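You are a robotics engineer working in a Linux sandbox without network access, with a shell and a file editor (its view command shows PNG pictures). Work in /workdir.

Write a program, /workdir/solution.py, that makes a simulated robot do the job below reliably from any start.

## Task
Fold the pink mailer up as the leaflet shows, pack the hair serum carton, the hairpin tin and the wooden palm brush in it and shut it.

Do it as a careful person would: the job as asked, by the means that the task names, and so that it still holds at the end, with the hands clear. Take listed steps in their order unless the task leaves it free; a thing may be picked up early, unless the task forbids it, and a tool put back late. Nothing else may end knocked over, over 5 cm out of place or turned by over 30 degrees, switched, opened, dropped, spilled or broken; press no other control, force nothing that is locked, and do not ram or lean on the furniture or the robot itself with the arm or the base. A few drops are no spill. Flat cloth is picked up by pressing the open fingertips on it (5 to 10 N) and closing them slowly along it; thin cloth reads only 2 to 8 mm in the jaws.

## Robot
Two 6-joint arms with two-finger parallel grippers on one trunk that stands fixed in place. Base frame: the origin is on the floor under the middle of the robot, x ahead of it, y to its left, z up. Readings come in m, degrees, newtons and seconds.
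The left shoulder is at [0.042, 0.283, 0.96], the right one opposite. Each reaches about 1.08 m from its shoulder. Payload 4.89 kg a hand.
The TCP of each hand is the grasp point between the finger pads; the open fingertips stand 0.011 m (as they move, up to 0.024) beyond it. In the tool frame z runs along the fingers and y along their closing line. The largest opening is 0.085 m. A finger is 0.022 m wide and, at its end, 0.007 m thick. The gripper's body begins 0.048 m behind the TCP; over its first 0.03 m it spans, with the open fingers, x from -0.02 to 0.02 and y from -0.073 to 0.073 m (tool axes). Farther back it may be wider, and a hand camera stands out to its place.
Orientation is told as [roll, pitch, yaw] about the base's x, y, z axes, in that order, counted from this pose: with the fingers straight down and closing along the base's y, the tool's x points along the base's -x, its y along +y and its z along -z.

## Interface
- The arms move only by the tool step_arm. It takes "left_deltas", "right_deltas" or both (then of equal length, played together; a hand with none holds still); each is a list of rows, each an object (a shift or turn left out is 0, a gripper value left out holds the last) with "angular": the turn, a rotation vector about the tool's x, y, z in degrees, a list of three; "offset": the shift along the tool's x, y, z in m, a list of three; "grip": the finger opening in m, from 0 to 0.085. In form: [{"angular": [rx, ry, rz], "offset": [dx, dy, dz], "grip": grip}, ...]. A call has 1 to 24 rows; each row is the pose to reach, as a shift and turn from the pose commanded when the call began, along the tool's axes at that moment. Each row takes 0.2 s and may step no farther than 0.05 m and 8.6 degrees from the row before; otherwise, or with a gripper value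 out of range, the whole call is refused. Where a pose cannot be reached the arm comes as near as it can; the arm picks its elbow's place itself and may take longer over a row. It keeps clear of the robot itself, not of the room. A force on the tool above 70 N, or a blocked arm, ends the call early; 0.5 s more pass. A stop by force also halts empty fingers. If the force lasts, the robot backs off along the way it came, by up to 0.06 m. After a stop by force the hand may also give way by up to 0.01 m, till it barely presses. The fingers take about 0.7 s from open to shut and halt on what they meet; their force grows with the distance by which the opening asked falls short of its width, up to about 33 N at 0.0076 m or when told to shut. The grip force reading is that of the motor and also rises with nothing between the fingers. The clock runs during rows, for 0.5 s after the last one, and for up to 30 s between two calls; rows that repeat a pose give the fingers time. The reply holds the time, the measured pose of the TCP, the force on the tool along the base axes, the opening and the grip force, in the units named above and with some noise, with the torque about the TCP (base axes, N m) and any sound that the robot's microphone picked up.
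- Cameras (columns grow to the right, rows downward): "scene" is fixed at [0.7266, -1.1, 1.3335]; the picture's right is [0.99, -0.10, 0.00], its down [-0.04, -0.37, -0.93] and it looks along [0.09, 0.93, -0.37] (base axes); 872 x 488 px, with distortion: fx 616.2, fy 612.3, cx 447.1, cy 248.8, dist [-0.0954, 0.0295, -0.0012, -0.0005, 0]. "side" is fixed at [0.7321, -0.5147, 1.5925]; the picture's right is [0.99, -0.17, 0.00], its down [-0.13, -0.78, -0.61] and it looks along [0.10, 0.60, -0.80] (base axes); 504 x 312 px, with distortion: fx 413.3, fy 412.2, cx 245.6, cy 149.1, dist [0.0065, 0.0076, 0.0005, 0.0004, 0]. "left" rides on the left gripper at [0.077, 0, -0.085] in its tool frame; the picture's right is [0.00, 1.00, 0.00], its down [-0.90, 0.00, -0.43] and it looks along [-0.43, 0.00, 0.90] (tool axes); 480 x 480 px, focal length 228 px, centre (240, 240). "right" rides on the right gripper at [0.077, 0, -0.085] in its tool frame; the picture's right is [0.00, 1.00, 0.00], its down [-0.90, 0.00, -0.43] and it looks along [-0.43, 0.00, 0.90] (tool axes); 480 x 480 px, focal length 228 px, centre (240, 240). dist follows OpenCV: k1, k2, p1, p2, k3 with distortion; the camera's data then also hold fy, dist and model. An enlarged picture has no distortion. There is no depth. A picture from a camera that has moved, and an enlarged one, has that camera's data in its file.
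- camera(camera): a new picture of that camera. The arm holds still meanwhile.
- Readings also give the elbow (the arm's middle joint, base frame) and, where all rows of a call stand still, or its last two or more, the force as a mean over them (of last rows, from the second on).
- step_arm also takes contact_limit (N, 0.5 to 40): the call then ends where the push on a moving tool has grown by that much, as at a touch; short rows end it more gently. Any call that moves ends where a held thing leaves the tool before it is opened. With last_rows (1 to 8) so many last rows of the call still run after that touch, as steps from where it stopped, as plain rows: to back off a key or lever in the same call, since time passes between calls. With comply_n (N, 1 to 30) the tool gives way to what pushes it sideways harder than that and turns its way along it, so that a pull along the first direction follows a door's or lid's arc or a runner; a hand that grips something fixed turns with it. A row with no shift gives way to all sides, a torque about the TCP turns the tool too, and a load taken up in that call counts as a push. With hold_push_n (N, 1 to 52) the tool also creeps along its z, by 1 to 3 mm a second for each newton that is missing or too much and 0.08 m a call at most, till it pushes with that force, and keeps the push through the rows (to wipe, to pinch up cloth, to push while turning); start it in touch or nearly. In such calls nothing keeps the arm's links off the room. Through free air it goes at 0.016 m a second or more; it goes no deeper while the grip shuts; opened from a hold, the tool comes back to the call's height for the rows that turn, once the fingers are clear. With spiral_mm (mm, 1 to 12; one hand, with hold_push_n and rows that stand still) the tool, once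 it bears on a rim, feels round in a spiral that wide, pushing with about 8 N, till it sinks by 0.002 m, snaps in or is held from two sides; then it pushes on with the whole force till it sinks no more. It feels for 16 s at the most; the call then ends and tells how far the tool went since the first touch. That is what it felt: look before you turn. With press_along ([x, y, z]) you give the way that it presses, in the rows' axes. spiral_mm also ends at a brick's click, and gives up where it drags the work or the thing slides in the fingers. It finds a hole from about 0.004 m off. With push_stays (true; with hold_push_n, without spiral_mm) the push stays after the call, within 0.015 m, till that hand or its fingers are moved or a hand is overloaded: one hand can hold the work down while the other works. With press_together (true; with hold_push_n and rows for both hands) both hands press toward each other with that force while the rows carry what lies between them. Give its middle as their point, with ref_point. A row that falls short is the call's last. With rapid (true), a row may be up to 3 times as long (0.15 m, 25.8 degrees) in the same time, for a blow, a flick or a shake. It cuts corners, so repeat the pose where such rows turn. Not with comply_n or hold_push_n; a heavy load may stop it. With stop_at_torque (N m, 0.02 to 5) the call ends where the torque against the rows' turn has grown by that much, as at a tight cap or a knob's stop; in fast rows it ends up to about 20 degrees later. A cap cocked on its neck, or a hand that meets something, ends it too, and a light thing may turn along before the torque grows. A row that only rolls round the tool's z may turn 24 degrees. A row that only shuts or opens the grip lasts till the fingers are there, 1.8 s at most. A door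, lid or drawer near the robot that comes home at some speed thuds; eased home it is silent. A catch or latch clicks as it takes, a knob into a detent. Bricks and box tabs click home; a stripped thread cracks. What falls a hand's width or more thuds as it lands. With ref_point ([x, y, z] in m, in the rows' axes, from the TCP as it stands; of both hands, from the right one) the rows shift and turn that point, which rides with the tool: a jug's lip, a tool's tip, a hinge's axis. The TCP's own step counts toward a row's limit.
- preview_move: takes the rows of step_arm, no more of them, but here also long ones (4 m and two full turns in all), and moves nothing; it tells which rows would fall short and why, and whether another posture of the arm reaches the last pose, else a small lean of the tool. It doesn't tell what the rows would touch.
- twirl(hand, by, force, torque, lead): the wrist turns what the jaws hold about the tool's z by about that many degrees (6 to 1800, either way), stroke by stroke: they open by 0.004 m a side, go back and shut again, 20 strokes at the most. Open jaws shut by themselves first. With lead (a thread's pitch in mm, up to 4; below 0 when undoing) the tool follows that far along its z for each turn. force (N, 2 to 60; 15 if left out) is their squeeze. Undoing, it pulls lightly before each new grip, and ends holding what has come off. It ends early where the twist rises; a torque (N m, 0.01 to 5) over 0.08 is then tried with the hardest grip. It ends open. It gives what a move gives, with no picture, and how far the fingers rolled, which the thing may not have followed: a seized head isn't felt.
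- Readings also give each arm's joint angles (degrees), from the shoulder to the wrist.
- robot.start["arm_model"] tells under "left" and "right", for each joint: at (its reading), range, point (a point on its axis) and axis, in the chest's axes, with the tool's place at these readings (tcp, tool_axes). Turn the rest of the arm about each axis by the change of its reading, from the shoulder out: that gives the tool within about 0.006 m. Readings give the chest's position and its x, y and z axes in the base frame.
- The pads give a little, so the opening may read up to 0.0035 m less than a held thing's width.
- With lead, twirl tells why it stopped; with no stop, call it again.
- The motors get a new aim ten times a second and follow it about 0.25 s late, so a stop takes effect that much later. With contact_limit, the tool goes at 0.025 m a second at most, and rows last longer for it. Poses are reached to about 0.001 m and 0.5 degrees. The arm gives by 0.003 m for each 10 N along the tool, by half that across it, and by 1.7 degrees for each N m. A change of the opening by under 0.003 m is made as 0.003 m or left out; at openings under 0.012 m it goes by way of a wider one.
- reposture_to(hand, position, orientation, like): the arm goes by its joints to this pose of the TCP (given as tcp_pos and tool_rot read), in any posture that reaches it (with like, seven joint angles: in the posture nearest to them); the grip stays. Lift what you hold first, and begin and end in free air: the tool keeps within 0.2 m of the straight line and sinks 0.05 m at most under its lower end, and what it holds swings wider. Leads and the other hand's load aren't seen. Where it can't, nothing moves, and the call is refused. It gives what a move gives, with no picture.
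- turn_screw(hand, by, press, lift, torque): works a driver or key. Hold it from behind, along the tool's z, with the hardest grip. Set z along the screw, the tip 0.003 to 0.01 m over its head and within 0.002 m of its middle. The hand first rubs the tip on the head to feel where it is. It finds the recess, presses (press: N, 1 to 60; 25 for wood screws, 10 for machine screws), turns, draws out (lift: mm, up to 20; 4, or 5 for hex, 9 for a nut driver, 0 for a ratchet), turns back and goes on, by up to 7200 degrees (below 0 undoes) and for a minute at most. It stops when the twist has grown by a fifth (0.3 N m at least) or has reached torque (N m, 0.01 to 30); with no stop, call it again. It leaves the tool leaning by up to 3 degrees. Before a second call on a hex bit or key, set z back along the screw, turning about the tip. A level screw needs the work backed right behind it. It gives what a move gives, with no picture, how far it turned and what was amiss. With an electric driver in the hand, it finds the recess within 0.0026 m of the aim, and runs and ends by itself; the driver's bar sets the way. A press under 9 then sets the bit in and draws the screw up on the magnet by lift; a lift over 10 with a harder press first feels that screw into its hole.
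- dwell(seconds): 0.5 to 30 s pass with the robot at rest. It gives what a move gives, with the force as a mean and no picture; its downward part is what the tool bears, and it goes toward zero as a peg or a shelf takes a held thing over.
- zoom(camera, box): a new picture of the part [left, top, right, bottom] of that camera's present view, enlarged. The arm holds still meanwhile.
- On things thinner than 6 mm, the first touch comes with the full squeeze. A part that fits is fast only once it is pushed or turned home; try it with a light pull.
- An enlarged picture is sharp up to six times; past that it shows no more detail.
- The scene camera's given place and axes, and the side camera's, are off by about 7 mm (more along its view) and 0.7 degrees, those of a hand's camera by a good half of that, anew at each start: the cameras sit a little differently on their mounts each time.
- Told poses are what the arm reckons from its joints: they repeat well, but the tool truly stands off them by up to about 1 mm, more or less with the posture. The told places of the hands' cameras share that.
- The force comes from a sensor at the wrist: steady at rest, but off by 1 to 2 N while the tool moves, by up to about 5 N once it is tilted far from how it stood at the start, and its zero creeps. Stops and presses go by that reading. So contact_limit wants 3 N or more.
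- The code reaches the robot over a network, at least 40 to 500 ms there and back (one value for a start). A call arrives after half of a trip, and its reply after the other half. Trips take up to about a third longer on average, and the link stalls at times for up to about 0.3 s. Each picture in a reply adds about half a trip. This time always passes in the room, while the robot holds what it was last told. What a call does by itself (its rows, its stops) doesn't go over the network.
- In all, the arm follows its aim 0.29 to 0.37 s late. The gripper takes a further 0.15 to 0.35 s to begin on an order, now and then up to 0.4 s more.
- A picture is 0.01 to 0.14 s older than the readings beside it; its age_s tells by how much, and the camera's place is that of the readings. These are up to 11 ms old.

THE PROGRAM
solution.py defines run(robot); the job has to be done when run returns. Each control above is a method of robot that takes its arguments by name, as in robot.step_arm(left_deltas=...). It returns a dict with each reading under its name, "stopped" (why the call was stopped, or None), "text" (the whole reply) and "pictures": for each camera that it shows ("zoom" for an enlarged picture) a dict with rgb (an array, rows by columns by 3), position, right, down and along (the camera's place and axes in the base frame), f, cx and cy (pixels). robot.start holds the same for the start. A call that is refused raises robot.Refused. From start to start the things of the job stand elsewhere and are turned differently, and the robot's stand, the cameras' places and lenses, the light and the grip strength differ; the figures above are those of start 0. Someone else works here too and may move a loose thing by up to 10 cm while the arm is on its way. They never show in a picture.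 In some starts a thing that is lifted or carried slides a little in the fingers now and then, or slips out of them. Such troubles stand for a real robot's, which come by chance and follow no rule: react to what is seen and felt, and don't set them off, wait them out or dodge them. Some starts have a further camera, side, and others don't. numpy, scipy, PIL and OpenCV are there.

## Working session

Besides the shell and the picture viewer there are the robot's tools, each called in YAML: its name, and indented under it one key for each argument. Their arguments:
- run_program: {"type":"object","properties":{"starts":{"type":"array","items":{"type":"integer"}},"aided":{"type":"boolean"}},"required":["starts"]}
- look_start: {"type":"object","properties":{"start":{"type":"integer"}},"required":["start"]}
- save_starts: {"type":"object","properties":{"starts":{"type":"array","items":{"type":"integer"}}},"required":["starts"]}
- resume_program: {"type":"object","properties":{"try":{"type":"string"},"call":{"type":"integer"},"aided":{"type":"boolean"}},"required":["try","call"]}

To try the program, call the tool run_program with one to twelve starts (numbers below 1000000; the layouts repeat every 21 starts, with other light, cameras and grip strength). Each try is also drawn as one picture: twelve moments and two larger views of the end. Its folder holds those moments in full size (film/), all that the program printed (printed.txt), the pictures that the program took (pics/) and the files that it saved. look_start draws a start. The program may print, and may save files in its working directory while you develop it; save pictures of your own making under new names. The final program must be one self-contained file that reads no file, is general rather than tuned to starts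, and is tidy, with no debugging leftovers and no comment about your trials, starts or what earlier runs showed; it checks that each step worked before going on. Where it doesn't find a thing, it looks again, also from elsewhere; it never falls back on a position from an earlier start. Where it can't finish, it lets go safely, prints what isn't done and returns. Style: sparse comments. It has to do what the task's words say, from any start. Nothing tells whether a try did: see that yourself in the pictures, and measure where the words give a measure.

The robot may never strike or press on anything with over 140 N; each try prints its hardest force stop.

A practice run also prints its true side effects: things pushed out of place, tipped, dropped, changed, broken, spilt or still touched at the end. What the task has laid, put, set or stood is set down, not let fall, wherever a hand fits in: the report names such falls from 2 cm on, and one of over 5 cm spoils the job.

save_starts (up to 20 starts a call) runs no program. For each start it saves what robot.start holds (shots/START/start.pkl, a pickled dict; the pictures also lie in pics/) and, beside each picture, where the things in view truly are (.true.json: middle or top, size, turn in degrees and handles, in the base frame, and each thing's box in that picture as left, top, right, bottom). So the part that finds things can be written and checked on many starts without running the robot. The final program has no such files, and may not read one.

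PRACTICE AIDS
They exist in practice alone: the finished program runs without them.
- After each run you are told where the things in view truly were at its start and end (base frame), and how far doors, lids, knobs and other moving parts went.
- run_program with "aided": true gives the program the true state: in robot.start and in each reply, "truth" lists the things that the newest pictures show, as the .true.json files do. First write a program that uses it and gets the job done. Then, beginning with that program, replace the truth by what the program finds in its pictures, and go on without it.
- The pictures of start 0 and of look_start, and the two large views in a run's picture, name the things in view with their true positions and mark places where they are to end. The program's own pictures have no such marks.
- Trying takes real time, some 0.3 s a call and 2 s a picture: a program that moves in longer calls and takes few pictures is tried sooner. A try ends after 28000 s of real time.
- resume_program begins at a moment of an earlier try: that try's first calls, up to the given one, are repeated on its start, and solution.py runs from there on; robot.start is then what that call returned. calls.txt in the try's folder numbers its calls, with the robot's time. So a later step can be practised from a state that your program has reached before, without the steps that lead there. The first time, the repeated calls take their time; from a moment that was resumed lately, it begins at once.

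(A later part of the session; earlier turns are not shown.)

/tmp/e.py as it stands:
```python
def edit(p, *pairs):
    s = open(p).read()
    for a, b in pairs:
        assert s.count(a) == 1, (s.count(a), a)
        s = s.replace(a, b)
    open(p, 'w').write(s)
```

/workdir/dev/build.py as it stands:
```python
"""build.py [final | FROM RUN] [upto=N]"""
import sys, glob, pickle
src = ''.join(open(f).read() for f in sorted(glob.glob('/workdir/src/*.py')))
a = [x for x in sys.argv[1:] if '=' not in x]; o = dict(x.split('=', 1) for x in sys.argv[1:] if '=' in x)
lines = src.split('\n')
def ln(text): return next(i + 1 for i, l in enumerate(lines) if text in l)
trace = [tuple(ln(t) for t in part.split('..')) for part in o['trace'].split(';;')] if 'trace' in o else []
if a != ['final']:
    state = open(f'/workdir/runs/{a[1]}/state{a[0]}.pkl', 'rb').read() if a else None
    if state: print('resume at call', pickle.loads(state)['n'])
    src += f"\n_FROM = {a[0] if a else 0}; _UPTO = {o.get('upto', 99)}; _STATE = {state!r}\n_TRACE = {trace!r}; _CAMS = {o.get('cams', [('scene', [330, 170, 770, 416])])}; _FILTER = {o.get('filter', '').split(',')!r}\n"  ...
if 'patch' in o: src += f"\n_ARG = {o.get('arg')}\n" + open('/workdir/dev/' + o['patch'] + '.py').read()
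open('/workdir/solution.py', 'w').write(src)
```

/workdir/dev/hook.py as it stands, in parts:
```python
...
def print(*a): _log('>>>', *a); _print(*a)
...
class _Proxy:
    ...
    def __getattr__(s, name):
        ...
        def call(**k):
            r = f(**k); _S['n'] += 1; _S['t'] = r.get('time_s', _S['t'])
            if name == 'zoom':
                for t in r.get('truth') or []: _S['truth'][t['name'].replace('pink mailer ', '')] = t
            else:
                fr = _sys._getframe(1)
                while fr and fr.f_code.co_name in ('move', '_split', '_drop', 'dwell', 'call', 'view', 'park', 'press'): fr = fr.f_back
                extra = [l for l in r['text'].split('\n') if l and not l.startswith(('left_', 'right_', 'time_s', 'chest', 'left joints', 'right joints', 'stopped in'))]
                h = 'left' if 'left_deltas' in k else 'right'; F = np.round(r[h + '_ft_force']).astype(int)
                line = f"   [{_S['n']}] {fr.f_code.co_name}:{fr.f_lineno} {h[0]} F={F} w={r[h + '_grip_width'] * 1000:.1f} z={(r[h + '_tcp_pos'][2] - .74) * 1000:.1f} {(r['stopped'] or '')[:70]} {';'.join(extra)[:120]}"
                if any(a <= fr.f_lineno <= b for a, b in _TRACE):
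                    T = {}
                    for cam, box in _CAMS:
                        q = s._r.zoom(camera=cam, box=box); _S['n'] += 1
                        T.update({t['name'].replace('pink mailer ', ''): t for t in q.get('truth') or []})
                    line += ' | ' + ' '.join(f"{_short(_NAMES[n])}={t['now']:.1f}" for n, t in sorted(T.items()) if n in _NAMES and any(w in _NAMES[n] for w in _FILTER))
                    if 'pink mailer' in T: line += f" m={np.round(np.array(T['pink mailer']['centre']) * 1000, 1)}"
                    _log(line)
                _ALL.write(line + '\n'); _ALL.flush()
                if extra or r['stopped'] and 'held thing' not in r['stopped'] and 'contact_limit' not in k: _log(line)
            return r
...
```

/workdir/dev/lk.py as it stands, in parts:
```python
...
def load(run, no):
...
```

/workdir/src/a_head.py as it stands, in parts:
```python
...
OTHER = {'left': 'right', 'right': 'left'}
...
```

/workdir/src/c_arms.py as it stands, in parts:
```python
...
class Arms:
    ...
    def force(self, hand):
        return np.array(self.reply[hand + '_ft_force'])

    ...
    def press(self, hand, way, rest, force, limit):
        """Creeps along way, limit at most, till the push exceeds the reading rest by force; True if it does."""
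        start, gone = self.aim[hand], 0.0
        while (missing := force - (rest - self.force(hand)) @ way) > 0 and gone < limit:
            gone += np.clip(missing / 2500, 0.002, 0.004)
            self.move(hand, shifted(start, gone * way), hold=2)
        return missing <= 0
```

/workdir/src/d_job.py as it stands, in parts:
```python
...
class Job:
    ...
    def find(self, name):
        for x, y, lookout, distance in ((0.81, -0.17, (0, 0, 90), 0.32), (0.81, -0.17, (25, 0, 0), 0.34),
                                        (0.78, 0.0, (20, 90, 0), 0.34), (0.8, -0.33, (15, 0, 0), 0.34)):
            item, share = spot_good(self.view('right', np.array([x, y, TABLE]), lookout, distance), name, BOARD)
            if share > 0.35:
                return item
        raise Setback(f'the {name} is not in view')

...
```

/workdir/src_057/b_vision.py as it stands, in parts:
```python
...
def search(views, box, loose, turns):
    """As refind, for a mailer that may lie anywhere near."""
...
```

```bash
cd /workdir && for s in 110 115 116; do echo "=== $s"; awk '/fold_side/ && !f {f=1} f && /fold_side|latch|lift_edge|feel|let_go|withdraw|renew/ {print; n++} n>44 {exit}' runs/060_start$s/all.txt | cut -c1-125; done; sed -n '/== 5/,/== 6/p' runs/060_start110/log.txt | cut -c1-170
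```

```text
=== 110
   [156] fold_side:877 l F=[-1  0  9] w=2.9 z=51.9  stops so far: 1, the hardest at 70 N
   [157] fold_side:877 l F=[-2  1 16] w=2.9 z=51.8  stops so far: 1, the hardest at 70 N
   [158] fold_side:877 l F=[-4  1 23] w=2.9 z=51.3  stops so far: 1, the hardest at 70 N
   [159] fold_side:877 l F=[-4  1 26] w=2.9 z=51.0  stops so far: 1, the hardest at 70 N
   [164] fold_side:894 r F=[0 0 0] w=0.0 z=103.5  stops so far: 1, the hardest at 70 N
   [165] feel:743 r F=[0 0 0] w=0.0 z=32.1  stops so far: 1, the hardest at 70 N
   [166] feel:745 r F=[-2 -2  7] w=0.0 z=23.9  stops so far: 1, the hardest at 70 N
   [167] lift_edge:725 r F=[0 0 0] w=0.0 z=24.2  stops so far: 1, the hardest at 70 N
   [168] lift_edge:727 r F=[0 0 0] w=0.0 z=24.0  stops so far: 1, the hardest at 70 N
   [169] lift_edge:727 r F=[-1 -5  0] w=0.0 z=24.3  stops so far: 1, the hardest at 70 N
   [170] lift_edge:729 r F=[ 0 -3  0] w=0.0 z=24.0  stops so far: 1, the hardest at 70 N
   [171] lift_edge:730 r F=[ -1 -11   2] w=0.0 z=24.3  stops so far: 1, the hardest at 70 N
   [172] lift_edge:732 r F=[-2 -8  6] w=0.0 z=73.1  stops so far: 1, the hardest at 70 N
   [173] lift_edge:735 r F=[0 0 0] w=0.0 z=69.2  stops so far: 1, the hardest at 70 N
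   [174] lift_edge:738 r F=[ 0 -2  1] w=0.0 z=69.6  stops so far: 1, the hardest at 70 N
   [175] fold_side:901 r F=[ 0  0 -1] w=0.0 z=119.3  stops so far: 1, the hardest at 70 N
   [176] fold_side:901 r F=[0 0 1] w=0.0 z=107.4  stops so far: 1, the hardest at 70 N
   [177] fold_side:902 r F=[-1 -1  2] w=0.0 z=108.7  stops so far: 1, the hardest at 70 N
   [178] fold_side:903 r F=[-1  0  2] w=60.5 z=106.2  stops so far: 1, the hardest at 70 N
   [179] fold_side:905 l F=[-3  0  8] w=2.9 z=47.7  stops so far: 1, the hardest at 70 N
   [180] fold_side:907 r F=[-1  0  3] w=36.4 z=56.6  stops so far: 1, the hardest at 70 N
   [181] fold_side:909 r F=[-1  2  2] w=12.4 z=53.0 stopped in row 8 (right hand): the held thing left the tool; the comma st
   [182] fold_side:909 r F=[-1  1  0] w=12.4 z=54.8  stops so far: 1, the hardest at 70 N
   [183] fold_side:909 r F=[-1  1  0] w=12.4 z=54.8  stops so far: 1, the hardest at 70 N
   [184] fold_side:910 r F=[-1 -2  1] w=9.2 z=54.7  stops so far: 1, the hardest at 70 N
   [185] let_go:672 l F=[0 2 1] w=2.9 z=50.9  stops so far: 1, the hardest at 70 N
   [186] let_go:673 l F=[0 1 0] w=44.8 z=50.9  stops so far: 1, the hardest at 70 N
   [187] let_go:674 l F=[0 1 1] w=44.8 z=151.0  stops so far: 1, the hardest at 70 N
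   [188] fold_side:914 r F=[-1  0  2] w=12.8 z=56.3  stops so far: 1, the hardest at 70 N
   [189] fold_side:915 r F=[-1 -1  5] w=12.8 z=41.3  stops so far: 1, the hardest at 70 N
   [190] latch:928 r F=[-1 -1  4] w=12.8 z=41.0  stops so far: 1, the hardest at 70 N
   [191] latch:930 r F=[-1 -1  5] w=9.2 z=40.4  stops so far: 1, the hardest at 70 N
   [192] latch:930 r F=[-1  0  4] w=11.2 z=40.4  stops so far: 1, the hardest at 70 N
   [193] latch:932 r F=[-1 -2  9] w=9.2 z=40.1  stops so far: 1, the hardest at 70 N
   [194] latch:932 r F=[-4 -5 17] w=9.2 z=40.0  stops so far: 1, the hardest at 70 N
   [195] latch:932 r F=[-3 -4 21] w=9.5 z=39.8  stops so far: 1, the hardest at 70 N
   [196] latch:932 r F=[-3 -4 25] w=9.5 z=39.7  stops so far: 1, the hardest at 70 N
   [197] latch:932 r F=[-4 -5 31] w=9.5 z=39.3  stops so far: 1, the hardest at 70 N
   [198] latch:932 r F=[-5 -5 33] w=9.5 z=38.2  stops so far: 1, the hardest at 70 N
   [199] latch:932 r F=[-5 -6 36] w=10.1 z=37.6  stops so far: 1, the hardest at 70 N
   [200] latch:932 r F=[-6 -7 42] w=10.1 z=37.1  heard: click;stops so far: 1, the hardest at 70 N
   [201] latch:932 r F=[-6 -7 45] w=10.1 z=36.6  stops so far: 1, the hardest at 70 N
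   [202] latch:935 r F=[0 0 6] w=10.1 z=36.6  stops so far: 1, the hardest at 70 N
   [207] fold_side:894 l F=[-1  0  1] w=0.0 z=103.1  stops so far: 1, the hardest at 70 N
   [208] feel:743 l F=[-1  0  2] w=0.0 z=31.0  stops so far: 1, the hardest at 70 N
=== 115
   [132] fold_side:877 l F=[-2  0 10] w=2.8 z=51.5  
   [133] fold_side:877 l F=[-2  0 15] w=2.8 z=51.4  
   [134] fold_side:877 l F=[-4  0 22] w=2.8 z=51.1  
   [135] fold_side:877 l F=[-4  0 25] w=2.8 z=50.7  
   [140] fold_side:894 r F=[0 0 1] w=0.0 z=103.5  
   [141] feel:743 r F=[-1  0  1] w=0.0 z=31.5  
   [142] feel:745 r F=[-4 -3  8] w=0.0 z=24.1  
   [143] lift_edge:725 r F=[0 0 0] w=0.0 z=24.4  
   [144] lift_edge:727 r F=[ 0 -2  0] w=0.0 z=24.7  
   [145] lift_edge:727 r F=[-1 -8  1] w=0.0 z=24.2  
   [146] lift_edge:729 r F=[-2 -6  2] w=0.0 z=24.2  
   [147] lift_edge:730 r F=[ -1 -10   2] w=0.0 z=24.3  
   [148] lift_edge:732 r F=[-3 -9  8] w=0.0 z=74.5  
   [149] lift_edge:735 r F=[0 1 0] w=0.0 z=69.7  
   [150] lift_edge:738 r F=[ 0 -2  1] w=0.0 z=69.5  
   [151] fold_side:901 r F=[ 0 -1  0] w=0.0 z=119.6  
   [152] fold_side:901 r F=[-1 -1  2] w=0.0 z=107.2  
   [153] fold_side:902 r F=[-1  2  1] w=0.0 z=109.4  
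   [154] fold_side:903 r F=[-1  2  2] w=60.4 z=106.8  
   [155] fold_side:905 l F=[0 0 7] w=2.8 z=48.4  
   [156] fold_side:907 r F=[1 2 2] w=36.4 z=56.5  
   [157] fold_side:909 r F=[0 2 0] w=12.8 z=53.9 stopped in row 8 (right hand): the held thing left the tool; the comma 
   [158] renew:494 l F=[ 0 -2  6] w=3.2 z=48.2  
   [159] fold_side:909 r F=[ 1  4 -1] w=12.4 z=54.8  
   [160] fold_side:909 r F=[ 1  4 -1] w=12.4 z=54.8  
   [161] fold_side:910 r F=[1 0 0] w=9.2 z=55.2  
   [162] let_go:672 l F=[-1  1  2] w=3.2 z=49.0  
   [163] let_go:673 l F=[0 0 0] w=44.8 z=47.8  
   [164] let_go:674 l F=[0 0 0] w=44.8 z=147.7  
   [165] fold_side:914 r F=[0 2 0] w=13.6 z=55.9  
   [166] fold_side:915 r F=[0 1 2] w=13.2 z=41.2  
   [167] latch:928 r F=[0 1 2] w=13.2 z=41.0  
   [168] latch:930 r F=[1 1 0] w=9.2 z=40.4  
   [169] latch:930 r F=[0 1 0] w=9.2 z=40.5  
   [170] latch:932 r F=[0 1 7] w=9.2 z=40.3  
   [171] latch:932 r F=[-2 -1 14] w=9.2 z=40.3  
   [172] latch:932 r F=[-2 -1 19] w=9.2 z=40.2  
   [173] latch:932 r F=[-3 -2 23] w=9.2 z=40.1  
   [174] latch:932 r F=[-4 -3 30] w=9.2 z=40.0  
   [175] latch:932 r F=[-5 -4 34] w=9.2 z=39.9  
   [176] latch:932 r F=[-6 -5 38] w=9.2 z=39.9  
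   [177] latch:932 r F=[-6 -6 41] w=9.2 z=39.6  
   [178] latch:932 r F=[-5 -5 45] w=9.6 z=39.4  
   [179] latch:932 r F=[-5 -5 48] w=9.6 z=39.1  
   [180] latch:932 r F=[-5 -6 52] w=9.6 z=38.8  
=== 116
   [133] fold_side:877 l F=[ 0 -1  8] w=2.8 z=51.5  
   [134] fold_side:877 l F=[-2 -1 15] w=2.8 z=51.3  
   [135] fold_side:877 l F=[-2 -1 18] w=2.8 z=50.6  
   [136] fold_side:877 l F=[-6 -1 21] w=2.8 z=49.2  
   [137] fold_side:877 l F=[-7 -1 21] w=2.8 z=47.2  
   [138] fold_side:877 l F=[-7 -1 21] w=2.8 z=44.4  
   [139] fold_side:877 l F=[-7 -1 20] w=2.8 z=42.7  
   [140] fold_side:877 l F=[-7  1 22] w=2.8 z=41.7  
   [141] fold_side:877 l F=[-6 -1 24] w=2.8 z=40.7  
   [146] fold_side:894 r F=[1 1 0] w=0.0 z=103.1  
   [147] feel:743 r F=[0 0 0] w=0.0 z=30.8  
   [148] feel:745 r F=[-1 -1  4] w=0.0 z=23.9  
   [149] lift_edge:725 r F=[0 0 0] w=0.0 z=24.6  
   [150] lift_edge:727 r F=[ 0 -4  0] w=0.0 z=24.9  
   [151] lift_edge:729 r F=[-1 -5  2] w=0.0 z=24.8  
   [152] lift_edge:730 r F=[-1 -9  4] w=0.0 z=25.0  
   [153] lift_edge:732 r F=[ -2 -10   8] w=0.0 z=74.9  
   [154] lift_edge:735 r F=[0 1 0] w=0.0 z=69.9  
   [155] lift_edge:738 r F=[ 0 -2  1] w=0.0 z=69.3  
   [156] fold_side:901 r F=[ 0 -1  0] w=0.0 z=119.8  
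   [157] fold_side:901 r F=[0 0 1] w=0.0 z=106.9  
   [158] fold_side:902 r F=[0 0 2] w=0.0 z=109.5  
   [159] fold_side:903 r F=[0 0 2] w=60.5 z=106.8  
   [160] fold_side:905 l F=[ 2 -1  4] w=2.8 z=38.8  
   [161] fold_side:907 r F=[2 2 2] w=36.3 z=57.0  
   [162] fold_side:909 r F=[2 1 1] w=14.5 z=54.7  
   [163] fold_side:910 r F=[ 2 -4  1] w=9.2 z=54.7  
   [164] let_go:672 l F=[2 1 1] w=2.8 z=39.3  
   [165] let_go:673 l F=[ 2 -1 -1] w=44.9 z=39.4  
   [166] let_go:674 l F=[ 2 -1 -1] w=44.9 z=138.8  
   [167] fold_side:914 r F=[0 1 1] w=13.1 z=54.7  
   [168] fold_side:915 r F=[0 0 5] w=13.6 z=40.8  
   [169] latch:928 r F=[1 0 6] w=13.6 z=40.7  
   [170] latch:930 r F=[ 0 -1  6] w=9.2 z=40.3  
   [171] latch:930 r F=[0 0 1] w=10.3 z=40.5  
   [172] latch:932 r F=[-1 -1 10] w=9.9 z=39.8  
   [173] latch:932 r F=[-2 -2 15] w=9.7 z=39.2  
   [174] latch:932 r F=[0 0 2] w=9.7 z=38.8 stopped in row 3 (right hand): the held thing left the tool; the comma 
   [175] latch:932 r F=[-4 -3 22] w=9.7 z=38.6  
   [176] latch:932 r F=[-3 -2 22] w=9.7 z=38.5  
   [177] latch:932 r F=[-2 -3 26] w=9.9 z=38.4  
   [178] latch:932 r F=[-2 -3 31] w=9.9 z=38.2  
   [179] latch:932 r F=[-5 -3 35] w=9.9 z=37.9  
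   [180] latch:932 r F=[-2 -4 35] w=9.7 z=35.9  heard: click
   [181] latch:932 r F=[-3 -5 38] w=9.7 z=35.8  
== 5 fold_side right call 147 t=395
   [148] hold_side:663 l F=[0 1 1] w=50.0 z=188.0  stops so far: 1, the hardest at 70 N
   [149] grasp:642 l F=[-1  1  1] w=50.0 z=126.4  stops so far: 1, the hardest at 70 N
   [151] grasp:645 l F=[0 0 0] w=50.0 z=52.2  stops so far: 1, the hardest at 70 N
   [152] grasp:647 l F=[0 1 0] w=3.2 z=52.1  stops so far: 1, the hardest at 70 N
   [153] let_go:672 r F=[0 0 0] w=2.9 z=61.6  stops so far: 1, the hardest at 70 N
   [154] let_go:673 r F=[0 1 0] w=44.8 z=61.6  stops so far: 1, the hardest at 70 N
   [155] let_go:674 r F=[0 1 0] w=44.8 z=161.9  stops so far: 1, the hardest at 70 N
   [156] fold_side:877 l F=[-1  0  9] w=2.9 z=51.9  stops so far: 1, the hardest at 70 N
   [157] fold_side:877 l F=[-2  1 16] w=2.9 z=51.8  stops so far: 1, the hardest at 70 N
   [158] fold_side:877 l F=[-4  1 23] w=2.9 z=51.3  stops so far: 1, the hardest at 70 N
   [159] fold_side:877 l F=[-4  1 26] w=2.9 z=51.0  stops so far: 1, the hardest at 70 N
   [160] look:616 r F=[ 0  1 -1] w=84.8 z=290.1  stops so far: 1, the hardest at 70 N
   [162] look:616 r F=[-1  0  1] w=84.8 z=284.5  stops so far: 1, the hardest at 70 N
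  [163] look r (0.703,0.210,-0) ag=0.91/2 d=(0.9,0.4,-0.1) fr=91/90 ba=77/77 li=-35/-36 lfe=90/90 lbe=91/90 rfe=90/88 rbe=87/85
   [164] fold_side:894 r F=[0 0 0] w=0.0 z=103.5  stops so far: 1, the hardest at 70 N
   [165] feel:743 r F=[0 0 0] w=0.0 z=32.1  stops so far: 1, the hardest at 70 N
   [166] feel:745 r F=[-2 -2  7] w=0.0 z=23.9  stops so far: 1, the hardest at 70 N
   [167] lift_edge:725 r F=[0 0 0] w=0.0 z=24.2  stops so far: 1, the hardest at 70 N
   [168] lift_edge:727 r F=[0 0 0] w=0.0 z=24.0  stops so far: 1, the hardest at 70 N
   [169] lift_edge:727 r F=[-1 -5  0] w=0.0 z=24.3  stops so far: 1, the hardest at 70 N
   [170] lift_edge:729 r F=[ 0 -3  0] w=0.0 z=24.0  stops so far: 1, the hardest at 70 N
   [171] lift_edge:730 r F=[ -1 -11   2] w=0.0 z=24.3  stops so far: 1, the hardest at 70 N
   [172] lift_edge:732 r F=[-2 -8  6] w=0.0 z=73.1  stops so far: 1, the hardest at 70 N
   [173] lift_edge:735 r F=[0 0 0] w=0.0 z=69.2  stops so far: 1, the hardest at 70 N
   [174] lift_edge:738 r F=[ 0 -2  1] w=0.0 z=69.6  stops so far: 1, the hardest at 70 N
   [175] fold_side:901 r F=[ 0  0 -1] w=0.0 z=119.3  stops so far: 1, the hardest at 70 N
   [176] fold_side:901 r F=[0 0 1] w=0.0 z=107.4  stops so far: 1, the hardest at 70 N
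   [177] fold_side:902 r F=[-1 -1  2] w=0.0 z=108.7  stops so far: 1, the hardest at 70 N
   [178] fold_side:903 r F=[-1  0  2] w=60.5 z=106.2  stops so far: 1, the hardest at 70 N
   [179] fold_side:905 l F=[-3  0  8] w=2.9 z=47.7  stops so far: 1, the hardest at 70 N
   [180] fold_side:907 r F=[-1  0  3] w=36.4 z=56.6  stops so far: 1, the hardest at 70 N
   [181] fold_side:909 r F=[-1  2  2] w=12.4 z=53.0 stopped in row 8 (right hand): the held thing left the tool; the comma stops so far: 1, the hardest at 70 N
   [182] fold_side:909 r F=[-1  1  0] w=12.4 z=54.8  stops so far: 1, the hardest at 70 N
   [183] fold_side:909 r F=[-1  1  0] w=12.4 z=54.8  stops so far: 1, the hardest at 70 N
   [184] fold_side:910 r F=[-1 -2  1] w=9.2 z=54.7  stops so far: 1, the hardest at 70 N
   [185] let_go:672 l F=[0 2 1] w=2.9 z=50.9  stops so far: 1, the hardest at 70 N
   [186] let_go:673 l F=[0 1 0] w=44.8 z=50.9  stops so far: 1, the hardest at 70 N
   [187] let_go:674 l F=[0 1 1] w=44.8 z=151.0  stops so far: 1, the hardest at 70 N
   [188] fold_side:914 r F=[-1  0  2] w=12.8 z=56.3  stops so far: 1, the hardest at 70 N
   [189] fold_side:915 r F=[-1 -1  5] w=12.8 z=41.3  stops so far: 1, the hardest at 70 N
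   [190] latch:928 r F=[-1 -1  4] w=12.8 z=41.0  stops so far: 1, the hardest at 70 N
   [191] latch:930 r F=[-1 -1  5] w=9.2 z=40.4  stops so far: 1, the hardest at 70 N
   [192] latch:930 r F=[-1  0  4] w=11.2 z=40.4  stops so far: 1, the hardest at 70 N
   [193] latch:932 r F=[-1 -2  9] w=9.2 z=40.1  stops so far: 1, the hardest at 70 N
   [194] latch:932 r F=[-4 -5 17] w=9.2 z=40.0  stops so far: 1, the hardest at 70 N
   [195] latch:932 r F=[-3 -4 21] w=9.5 z=39.8  stops so far: 1, the hardest at 70 N
   [196] latch:932 r F=[-3 -4 25] w=9.5 z=39.7  stops so far: 1, the hardest at 70 N
   [197] latch:932 r F=[-4 -5 31] w=9.5 z=39.3  stops so far: 1, the hardest at 70 N
   [198] latch:932 r F=[-5 -5 33] w=9.5 z=38.2  stops so far: 1, the hardest at 70 N
   [199] latch:932 r F=[-5 -6 36] w=10.1 z=37.6  stops so far: 1, the hardest at 70 N
   [200] latch:932 r F=[-6 -7 42] w=10.1 z=37.1  heard: click;stops so far: 1, the hardest at 70 N
   [201] latch:932 r F=[-6 -7 45] w=10.1 z=36.6  stops so far: 1, the hardest at 70 N
   [202] latch:935 r F=[0 0 6] w=10.1 z=36.6  stops so far: 1, the hardest at 70 N
== 6 fold_side left call 202 t=524
```

```bash
cd /workdir && grep -n "" solution.py | sed -n 866,935p | cut -c1-135
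```

```text
866:            self.check(name, 76, 112)
867:
868:    def fold_side(self, hand):
869:        """Outer wall up, over the ears, inner wall down, till its tab clicks into the base."""
870:        s, other, first = SIDE[hand], OTHER[hand], not self.latched
871:        if self.box[hand + ' outer'] > 82 and self.box[hand + ' top'] + self.box[hand + ' inner'] > 160:
872:            return self.note_latched(hand)
873:        self.hold_side(other, 0.032)
874:        self.let_go(hand)
875:        if first:
876:            # Pressing the clamped ears down squares the front and back walls.
877:            self.arms.press(other, -Z, self.arms.force(other), 24, 0.022)
878:            self.expect({'front': 90, 'back': 90, other + ' front ear': 90, other + ' back ear': 90})
879:        self.look(hand)
880:        F, u = self.frame, -0.022
881:        upright = rot(X, 0.5 * s) @ rot(Z, -90 * s) @ DOWN
882:
883:        def inner(outer, fold, r, R, u=u):
884:            lengths, angles = np.array([0.069, 0.007, r]), np.array([outer, outer + 10, outer + fold])
885:            v, z = 0.098 + lengths @ cosd(angles), 0.0015 + lengths @ sind(angles)
886:            normal = np.array([0, -s * sind(outer + fold), cosd(outer + fold)])
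887:            return F.pushing([u, s * v, z] - 0.0015 * normal, normal, R)
888:
889:        def jaws(outside, z, opening):
890:            return F.tips([0.03, s * (outside - opening / 2), z], RAKED, opening)
891:
892:        edge = np.array([u, 0.24 * s, 0])
893:        beside = F.pushing(edge + 0.006 * s * Y, -s * Y, upright)
894:        self.move(hand, F.tips([u, 0.26 * s, 0.14], DOWN), shifted(beside, 0.08 * Z))
895:        level = self.feel(hand, beside) - 0.0002
896:        self.expect({f'{hand} {name}': 90 for name in ('outer', 'top', 'inner')})
897:        self.lift_edge(hand, F, edge, s * Y, upright, level, 9, 0.069, 60)
898:        # Pushed from below, with its folds still open, the strip rises as a whole.
899:        sweep = [(0, 60, 0.042, 20), (0, 60, 0.035, 35), *((a, 60, 0.032, 35) for a in range(10, 61, 10)),
900:                 (70, 60, 0.032, 25), (80, 62, 0.034, 15), (90, 65, 0.038, 5), (90, 85, 0.047, 0)]
901:        self.move(hand, *(inner(*shape, rot(X, -s * tilt) @ upright) for *shape, tilt in sweep), step=0.008, hold=1)
902:        self.move(hand, inner(90, 85, 0.047, DOWN, -0.005), inner(90, 85, 0.047, RAKED, 0.025), step=0.01)
903:        self.move(hand, *(jaws(0.048 + w, 0.091, w) for w in (0.02, 0.04, 0.06)), hold=2)
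904:        if first:
905:            self.move(other, (self.arms.pose(other)[0] - 0.003 * Z, self.arms.aim[other][1], None))
906:        self.holds[hand] = 'side'
907:        self.move(hand, jaws(0.108, 0.065, 0.06), jaws(0.104, 0.062, 0.048), *[jaws(0.102, 0.06, 0.036)] * 2,
908:                  jaws(0.102, 0.038, 0.036), step=0.004, hold=1)
909:        self.move(hand, *(jaws(0.1003, 0.035, w) for w in (0.03, 0.022, 0.015, 0.012)), step=0.003, hold=2)
910:        self.move(hand, opened(self.arms.aim[hand], 0.0), hold=3)
911:        if not 0.007 < self.arms.width(hand) < 0.016:
912:            raise Setback(f'the {hand} side wall is not between the fingers')
913:        self.let_go(other)
914:        self.move(hand, opened(self.arms.aim[hand], 0.013), hold=3)
915:        self.move(hand, opened(jaws(0.1003, 0.019, 0.012), None), step=0.003, hold=2)
916:        self.latch(hand)
917:        self.note_latched(hand)
918:
919:    def note_latched(self, hand):
920:        self.latched.add(hand)
921:        self.expect({f'{hand} {name}': 90 for name in ('outer', 'top', 'inner', 'front ear', 'back ear')}, loose=False)
922:        self.expect({'front': 90, 'back': 90}, loose=False)
923:
924:    def latch(self, hand):
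925:        """The fingers, just snug, keep the tab over its slot while the palm bears on the wall's top."""
926:        self.arms.heard, rest, start = '', self.arms.force(hand), self.arms.aim[hand]
927:        for opening in (0.0093, 0.0085, 0.01, 0.009, 0.0097):
928:            self.move(hand, opened(start, None), step=0.004)
929:            for width in (0.0, opening):
930:                self.move(hand, opened(start, width), hold=3)
931:            for force in (20, 30, 40, 48):
932:                self.arms.press(hand, -Z, rest, force, 0.02)
933:                if 'click' in self.arms.heard:
934:                    self.arms.press(hand, -Z, rest, 37, 0.012)
935:                    self.move(hand, (self.arms.pose(hand)[0] - 0.002 * Z, start[1], 0.0), hold=3)
```

```bash
cd /workdir && sed -n '/== 2/,/== 5/p' runs/060_start110/log.txt | grep -v "stops so far" | cut -c1-190; grep -n "70 N" runs/060_start110/all.txt | head -2 | cut -c1-200; grep -B14 -m1 "passed its\|force on the tool" runs/060_start110/all.txt | cut -c1-150; echo; sed -n '/== 2/,/== 7/p' runs/060_start115/log.txt | cut -c1-170; grep -A32 "\[180\]" runs/060_start115/all.txt | grep "latch" | cut -c1-90
```

```text
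== 2 fold_back  call 70 t=179
  [83] look l (0.674,0.280,-90) ag=0.95/2 d=(-0.6,-1.0,-0.3) fr=90/90 lfe=-24/-25 rfe=-25/-25
  [102] look l (0.677,0.282,-91) ag=0.94/2 d=(-0.4,0.1,0.1) fr=81/81 ba=85/84 li=-36/-36 lfe=-24/-25 lbe=-26/-25 rfe=-24/-25 rbe=-27/-25
== 3 fold_ears right call 102 t=272
  [112] look r (0.701,0.210,-0) ag=0.91/2 d=(1.4,-0.3,-0.1) fr=90/90 ba=80/80 li=-35/-36 lfe=-25/-25 lbe=-26/-25 rfe=-26/-25 rbe=-25
  [125] look r (0.701,0.211,0) ag=0.92/2 d=(1.4,0.9,0.1) fr=91/90 ba=76/76 li=-36/-36 lfe=-25/-25 lbe=-26/-25 rfe=90/88 rbe=87/85
== 4 fold_ears left call 125 t=334
  [147] look l (0.702,0.210,0) ag=0.89/2 d=(-0.0,-0.3,0.0) fr=90/90 ba=76/76 li=-36/-36 lfe=90/89 lbe=86/84 rfe=90/88 rbe=89/85
== 5 fold_side right call 147 t=395
37:   [34] lift_edge:730 r F=[0 1 2] w=0.0 z=24.0 stopped in row 3 (left hand): the force on the tool passed its limit a stops so far: 1, the hardest at 70 N
38:   [35] withdraw:1215 r F=[0 0 0] w=0.0 z=278.4  stops so far: 1, the hardest at 70 N
confirm (np.float64(0.9017857142857143), np.float64(0.008928571428571428))
   [23] fold_front:773 l F=[-1 -1  0] w=0.0 z=31.2  
   [24] fold_front:774 l F=[-14  -2  42] w=0.0 z=23.0  
drift r [-0.9 -0.1 -0.6] 1.1 0.46
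confirm (np.float64(0.8082191780821918), np.float64(0.0547945205479452))
   [26] feel:743 r F=[0 1 0] w=0.0 z=34.2  
drift r [ 1.2  0.3 -0.5] 1.3 0.09
   [27] feel:745 r F=[-1 -2  6] w=0.0 z=26.8  
   [28] fold_front:781 r F=[0 0 0] w=0.0 z=35.3  
   [29] lift_edge:725 r F=[0 0 0] w=0.0 z=24.4  
   [30] lift_edge:727 r F=[0 0 0] w=0.0 z=24.5  
   [31] lift_edge:727 r F=[-2 -1  0] w=0.0 z=24.3  
   [32] lift_edge:727 r F=[-8 -2  2] w=0.0 z=24.4  
   [33] lift_edge:729 r F=[-7 -3  1] w=0.0 z=24.4  
   [34] lift_edge:730 r F=[0 1 2] w=0.0 z=24.0 stopped in row 3 (left hand): the force on the tool passed its limit a stops so far: 1, the hardest at 

== 2 fold_back  call 46 t=108
  [59] look l (0.676,0.279,-90) ag=0.95/2 d=(1.1,-0.9,0.0) fr=90/90 lfe=-31/-32 rfe=-32/-32
  [78] look l (0.678,0.281,-91) ag=0.91/2 d=(1.3,-1.1,-0.5) fr=81/81 ba=84/84 li=-37/-35 lfe=-31/-32 lbe=-25/-24 rfe=-32/-32 rbe=-26/-24
== 3 fold_ears right call 78 t=190
  [88] look r (0.700,0.211,-0) ag=0.88/2 d=(1.4,-0.4,-0.2) fr=90/90 ba=81/80 li=-36/-35 lfe=-32/-32 lbe=-24/-24 rfe=-32/-32 rbe=-24
  [101] look r (0.700,0.211,-0) ag=0.89/2 d=(1.3,1.3,-0.2) fr=90/90 ba=75/75 li=-36/-35 lfe=-32/-32 lbe=-25/-24 rfe=89/87 rbe=87/85
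== 4 fold_ears left call 101 t=247
  [123] look l (0.701,0.209,0) ag=0.90/2 d=(1.6,-1.4,0.2) fr=90/90 ba=76/75 li=-37/-35 lfe=88/88 lbe=84/83 rfe=90/87 rbe=89/85
== 5 fold_side right call 123 t=303
  [139] look r (0.701,0.209,-0) ag=0.88/2 d=(0.5,0.2,-0.0) fr=91/90 ba=77/77 li=-35/-35 lfe=90/90 lbe=91/90 rfe=90/87 rbe=87/85
   [194] latch:932 r F=[-4 -5 51] w=9.6 z=37.3  heard: click
== 6 fold_side left call 195 t=446
  [199] look l (0.700,0.210,1) ag=0.84/2 d=(1.3,-1.0,0.5) li=-38/-35 lfe=88/88 lbe=85/83 rt=90/82 ri=90/99
   [229] latch:932 l F=[-4  2 21] w=9.6 z=37.8  heard: click
== 7 pack carton call 235 t=534
   [180] latch:932 r F=[-5 -6 52] w=9.6 z=38.8  
   [181] latch:928 r F=[0 1 0] w=9.6 z=39.6  
   [182] latch:930 r F=[0 1 0] w=9.2 z=39.6  
   [183] latch:930 r F=[0 1 0] w=9.6 z=40.3  
   [184] latch:932 r F=[1 2 6] w=9.6 z=39.6  
   [185] latch:932 r F=[-2 -1 13] w=9.6 z=38.8  
   [186] latch:932 r F=[ 0  0 18] w=9.6 z=38.8  
   [187] latch:932 r F=[ 0  0 21] w=9.6 z=38.8  
   [188] latch:932 r F=[-1 -1 25] w=9.6 z=38.8  
   [189] latch:932 r F=[-2 -2 30] w=9.6 z=38.7  
   [190] latch:932 r F=[-2 -2 33] w=9.6 z=38.6  
   [191] latch:932 r F=[-3 -4 40] w=9.6 z=38.4  
   [192] latch:932 r F=[-4 -4 44] w=9.6 z=38.0  
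   [193] latch:932 r F=[-4 -5 47] w=9.6 z=37.6  
   [194] latch:932 r F=[-4 -5 51] w=9.6 z=37.3  heard: click
   [195] latch:935 r F=[1 1 3] w=9.6 z=37.1  
```

```bash
cd /workdir && python3 - <<'EOF'
import glob, re, pickle, os
for d in sorted(glob.glob('runs/05[57]_*') + glob.glob('runs/060*') + glob.glob('runs/047*')):
    if not os.path.exists(d + '/log.txt'): continue
    L = open(d + '/log.txt').read(); A = open(d + '/all.txt').read()
    m = re.search(r'== 5.*?look r.*?(fr=\S+ ba=\S+)', L, re.S)
    m4 = re.findall(r'look [lr].*?(ba=\S+)', L.split('== 5')[0])
    pr = re.findall(r'fold_side:\d+ l F=\[\s*-?\d+\s+-?\d+\s+(\d+)\] w=\S+ z=(\S+)', A.split('feel')[2]) 
    tops = {}
    for f in sorted(glob.glob(d + '/look*.pkl')):
        T = pickle.load(open(f, 'rb'))['truth']
        for k in ('right wall top', 'left wall top'):
            if k in T: tops[k[0]] = T[k]['now']
    print(d[5:], m4[-1:] , m and m.group(1), pr[-1:], len(pr), tops, re.findall(r'latch:\d+ \w F=\[.*?(\d+)\].*click', A))
EOF
```

```text
047_start32 ['ba=78/78'] fr=93/93 ba=93/93 [('25', '39.6')] 8 {'r': 90.0, 'l': 89.9} ['5', '5']
047_start33 ['ba=77/77'] fr=91/91 ba=81/82 [('26', '50.0')] 5 {'r': 84.8, 'l': 86.9} ['18', '15']
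047_start34 ['ba=77/76'] fr=92/91 ba=83/84 [('26', '48.9')] 5 {'r': 89.6, 'l': 85.5} ['33', '30']
047_start35 ['ba=77/77'] fr=93/93 ba=90/90 [('25', '40.3')] 9 {'r': 90.2, 'l': 89.2} ['4', '20']
047_start36 ['ba=77/77'] fr=93/93 ba=92/92 [('19', '39.3')] 7 {'r': 89.1, 'l': 87.1} ['6', '16']
047_start38 ['ba=76/76'] fr=92/91 ba=81/82 [('24', '49.3')] 4 {'r': 90.5, 'l': 84.9} ['5', '18']
047_start39 ['ba=77/76'] fr=93/93 ba=93/93 [('18', '38.9')] 7 {'r': 90.6, 'l': 88.3} ['6', '17']
047_start40 ['ba=78/77'] fr=93/93 ba=93/93 [('24', '39.8')] 9 {'r': 88.6, 'l': 88.2} ['21', '5']
047_start41 ['ba=77/76'] fr=94/93 ba=92/92 [('23', '39.9')] 8 {'r': 87.5, 'l': 83.6} ['3', '22']
047_start42 ['ba=77/78'] fr=93/93 ba=93/93 [('23', '39.4')] 8 {'r': 85.1, 'l': 89.6} ['16', '15']
055_start43 ['ba=76/76'] fr=92/91 ba=82/82 [('26', '48.7')] 5 {'r': 86.1, 'l': 93.8} ['20', '20']
055_start44 ['ba=77/77'] fr=93/92 ba=85/86 [('25', '47.7')] 5 {'r': 85.2, 'l': 91.7} ['24', '16']
055_start45 ['ba=77/77'] fr=91/91 ba=81/83 [('26', '49.3')] 5 {'r': 75.9, 'l': 94.8} ['26', '20']
055_start46 ['ba=76/77'] fr=93/93 ba=90/91 [('27', '40.8')] 9 {'r': 89.6, 'l': 90.1} ['30', '16']
055_start47 ['ba=75/76'] fr=92/91 ba=81/82 [('26', '49.3')] 5 {'r': 90.4, 'l': 89.6} ['32', '20']
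055_start48 ['ba=77/77'] fr=91/90 ba=78/79 [('26', '50.9')] 4 {'r': 78.9, 'l': 88.4} ['24', '22']
055_start49 ['ba=78/78'] fr=93/93 ba=93/93 [('24', '40.0')] 9 {'r': 90.4, 'l': 88.4} ['33', '20']
055_start50 ['ba=77/77'] fr=93/93 ba=93/93 [('21', '38.8')] 6 {'r': 90.1, 'l': 82.6} ['31', '18']
055_start51 ['ba=77/77'] fr=91/90 ba=79/80 [('27', '50.4')] 4 {'r': 89.7, 'l': 91.2} ['20', '23']
055_start52 ['ba=76/75'] fr=93/93 ba=92/92 [('22', '39.3')] 9 {'r': 89.3, 'l': 91.6} ['31', '14']
057_start53 ['ba=77/76'] fr=92/92 ba=83/84 [('26', '47.8')] 5 {'r': 90.4, 'l': 94.8} ['17', '3']
057_start54 ['ba=77/77'] fr=93/93 ba=92/92 [('22', '39.9')] 8 {'r': 90.1, 'l': 91.1} ['30', '2']
057_start55 ['ba=78/78'] fr=94/93 ba=92/93 [('21', '39.6')] 8 {'r': 89.8, 'l': 91.3} ['5', '30']
057_start56 ['ba=79/79'] fr=93/93 ba=92/93 [('24', '39.9')] 6 {'r': 90.1, 'l': 90.8} ['41', '4']
057_start57 ['ba=77/76'] fr=93/93 ba=92/93 [('20', '37.5')] 6 {'r': 89.8, 'l': 88.9} ['16', '26']
057_start58 ['ba=77/77'] fr=94/93 ba=93/93 [('22', '38.6')] 6 {'r': 89.7, 'l': 91.2} ['39', '17']
057_start59 ['ba=76/76'] fr=93/93 ba=92/92 [('18', '38.1')] 6 {'r': 90.0, 'l': 91.1} ['27', '18']
057_start60 ['ba=77/77'] fr=91/90 ba=80/80 [('26', '50.5')] 4 {'r': 91.0, 'l': 91.7} ['18', '16']
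057_start61 ['ba=76/76'] fr=93/93 ba=91/91 [('24', '40.0')] 9 {'r': 89.8, 'l': 91.8} ['5', '20']
057_start62 ['ba=76/76'] fr=94/93 ba=90/90 [('28', '40.1')] 9 {'r': 89.2, 'l': 93.4} ['18', '24']
060_start103 ['ba=76/77'] fr=93/93 ba=91/91 [('22', '39.2')] 8 {'r': 90.0, 'l': 92.2} ['19', '12']
060_start109 ['ba=76/76'] fr=91/90 ba=77/78 [('27', '51.5')] 4 {'r': 90.2, 'l': 89.4} ['17', '32']
060_start110 ['ba=76/76'] fr=91/90 ba=77/77 [] 0 {'r': 82.8, 'l': 91.4} ['42', '22']
060_start111 ['ba=76/76'] fr=94/93 ba=92/92 [('24', '39.6')] 9 {'r': 90.1, 'l': 90.4} ['28', '19']
060_start112 ['ba=78/77'] fr=91/91 ba=81/81 [('26', '49.9')] 4 {'r': 90.6, 'l': 91.8} ['17', '20']
060_start113 ['ba=77/77'] fr=94/93 ba=92/93 [('21', '39.8')] 8 {'r': 90.2, 'l': 91.8} ['4', '20']
060_start114 ['ba=78/78'] fr=94/93 ba=93/93 [('21', '38.7')] 6 {'r': 90.4, 'l': 90.8} ['4', '14']
060_start115 ['ba=76/75'] fr=91/90 ba=77/77 [('25', '50.7')] 4 {'r': 76.2, 'l': 91.6} ['51', '21']
060_start116 ['ba=76/77'] fr=93/93 ba=90/90 [('24', '40.7')] 9 {'r': 90.7, 'l': 91.3} ['35', '19']
060_start117 ['ba=77/77'] fr=93/93 ba=89/90 [('24', '41.8')] 8 {'r': 90.6, 'l': 93.7} ['19', '2']
```

```bash
cd /workdir && python3 - <<'EOF'
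import sys; sys.path.insert(0, '/tmp')
from e import edit
edit('/workdir/src/d_job.py', ("self.arms.press(other, -Z, self.arms.force(other), 24, 0.022)", "self.arms.press(other, -Z, self.arms.force(other), 35, 0.022)"))
edit('/workdir/dev/hook.py', ("""z={(r[h + '_tcp_pos'][2] - .74) * 1000:.1f} {(r""", """z={(r[h + '_tcp_pos'][2] - .74) * 1000:.1f} o={np.round(r[OTHER[h] + '_ft_force']).astype(int)} {(r"""),
 ("'stopped in'))]", "'stopped in', 'stops so far'))]"))
EOF
python3 dev/build.py upto=6
cat > dev/sq.py <<'EOF'
import glob, re, pickle, os, sys, numpy as np
for d in sorted(sum((glob.glob(f'/workdir/runs/{a}*') for a in sys.argv[1:]), [])):
    L = open(d + '/log.txt').read(); A = open(d + '/all.txt').read()
    m = re.search(r'== 5.*?look r.*?(fr=\S+ ba=\S+)', L, re.S)
    pr = re.findall(r'fold_side:\d+ l F=\[\s*-?\d+\s+-?\d+\s+(\d+)\] w=\S+ z=(\S+)', A.split('fold_side')[0][-1:] + A[A.find('fold_side'):].split('feel')[0])
    tops = {}
    for f in sorted(glob.glob(d + '/look*.pkl')):
        T = pickle.load(open(f, 'rb'))['truth']
        for k in ('right wall top', 'left wall top'):
            if k in T: tops[k[0]] = T[k]['now']
    o = {}
    for fn, v in re.findall(r'\] (\w+):\d+ \w F=.*? o=\[(.*?)\]', A): o[fn] = max(o.get(fn, 0), round(np.linalg.norm([float(x) for x in v.split()])))
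    print(d[14:], m and m.group(1), pr[-1:], len(pr), tops, re.findall(r'latch:\d+ \w F=\[.*?(\d+)\].*click', A), {k: v for k, v in o.items() if v > 40})
EOF
```

```text
(no output)
```

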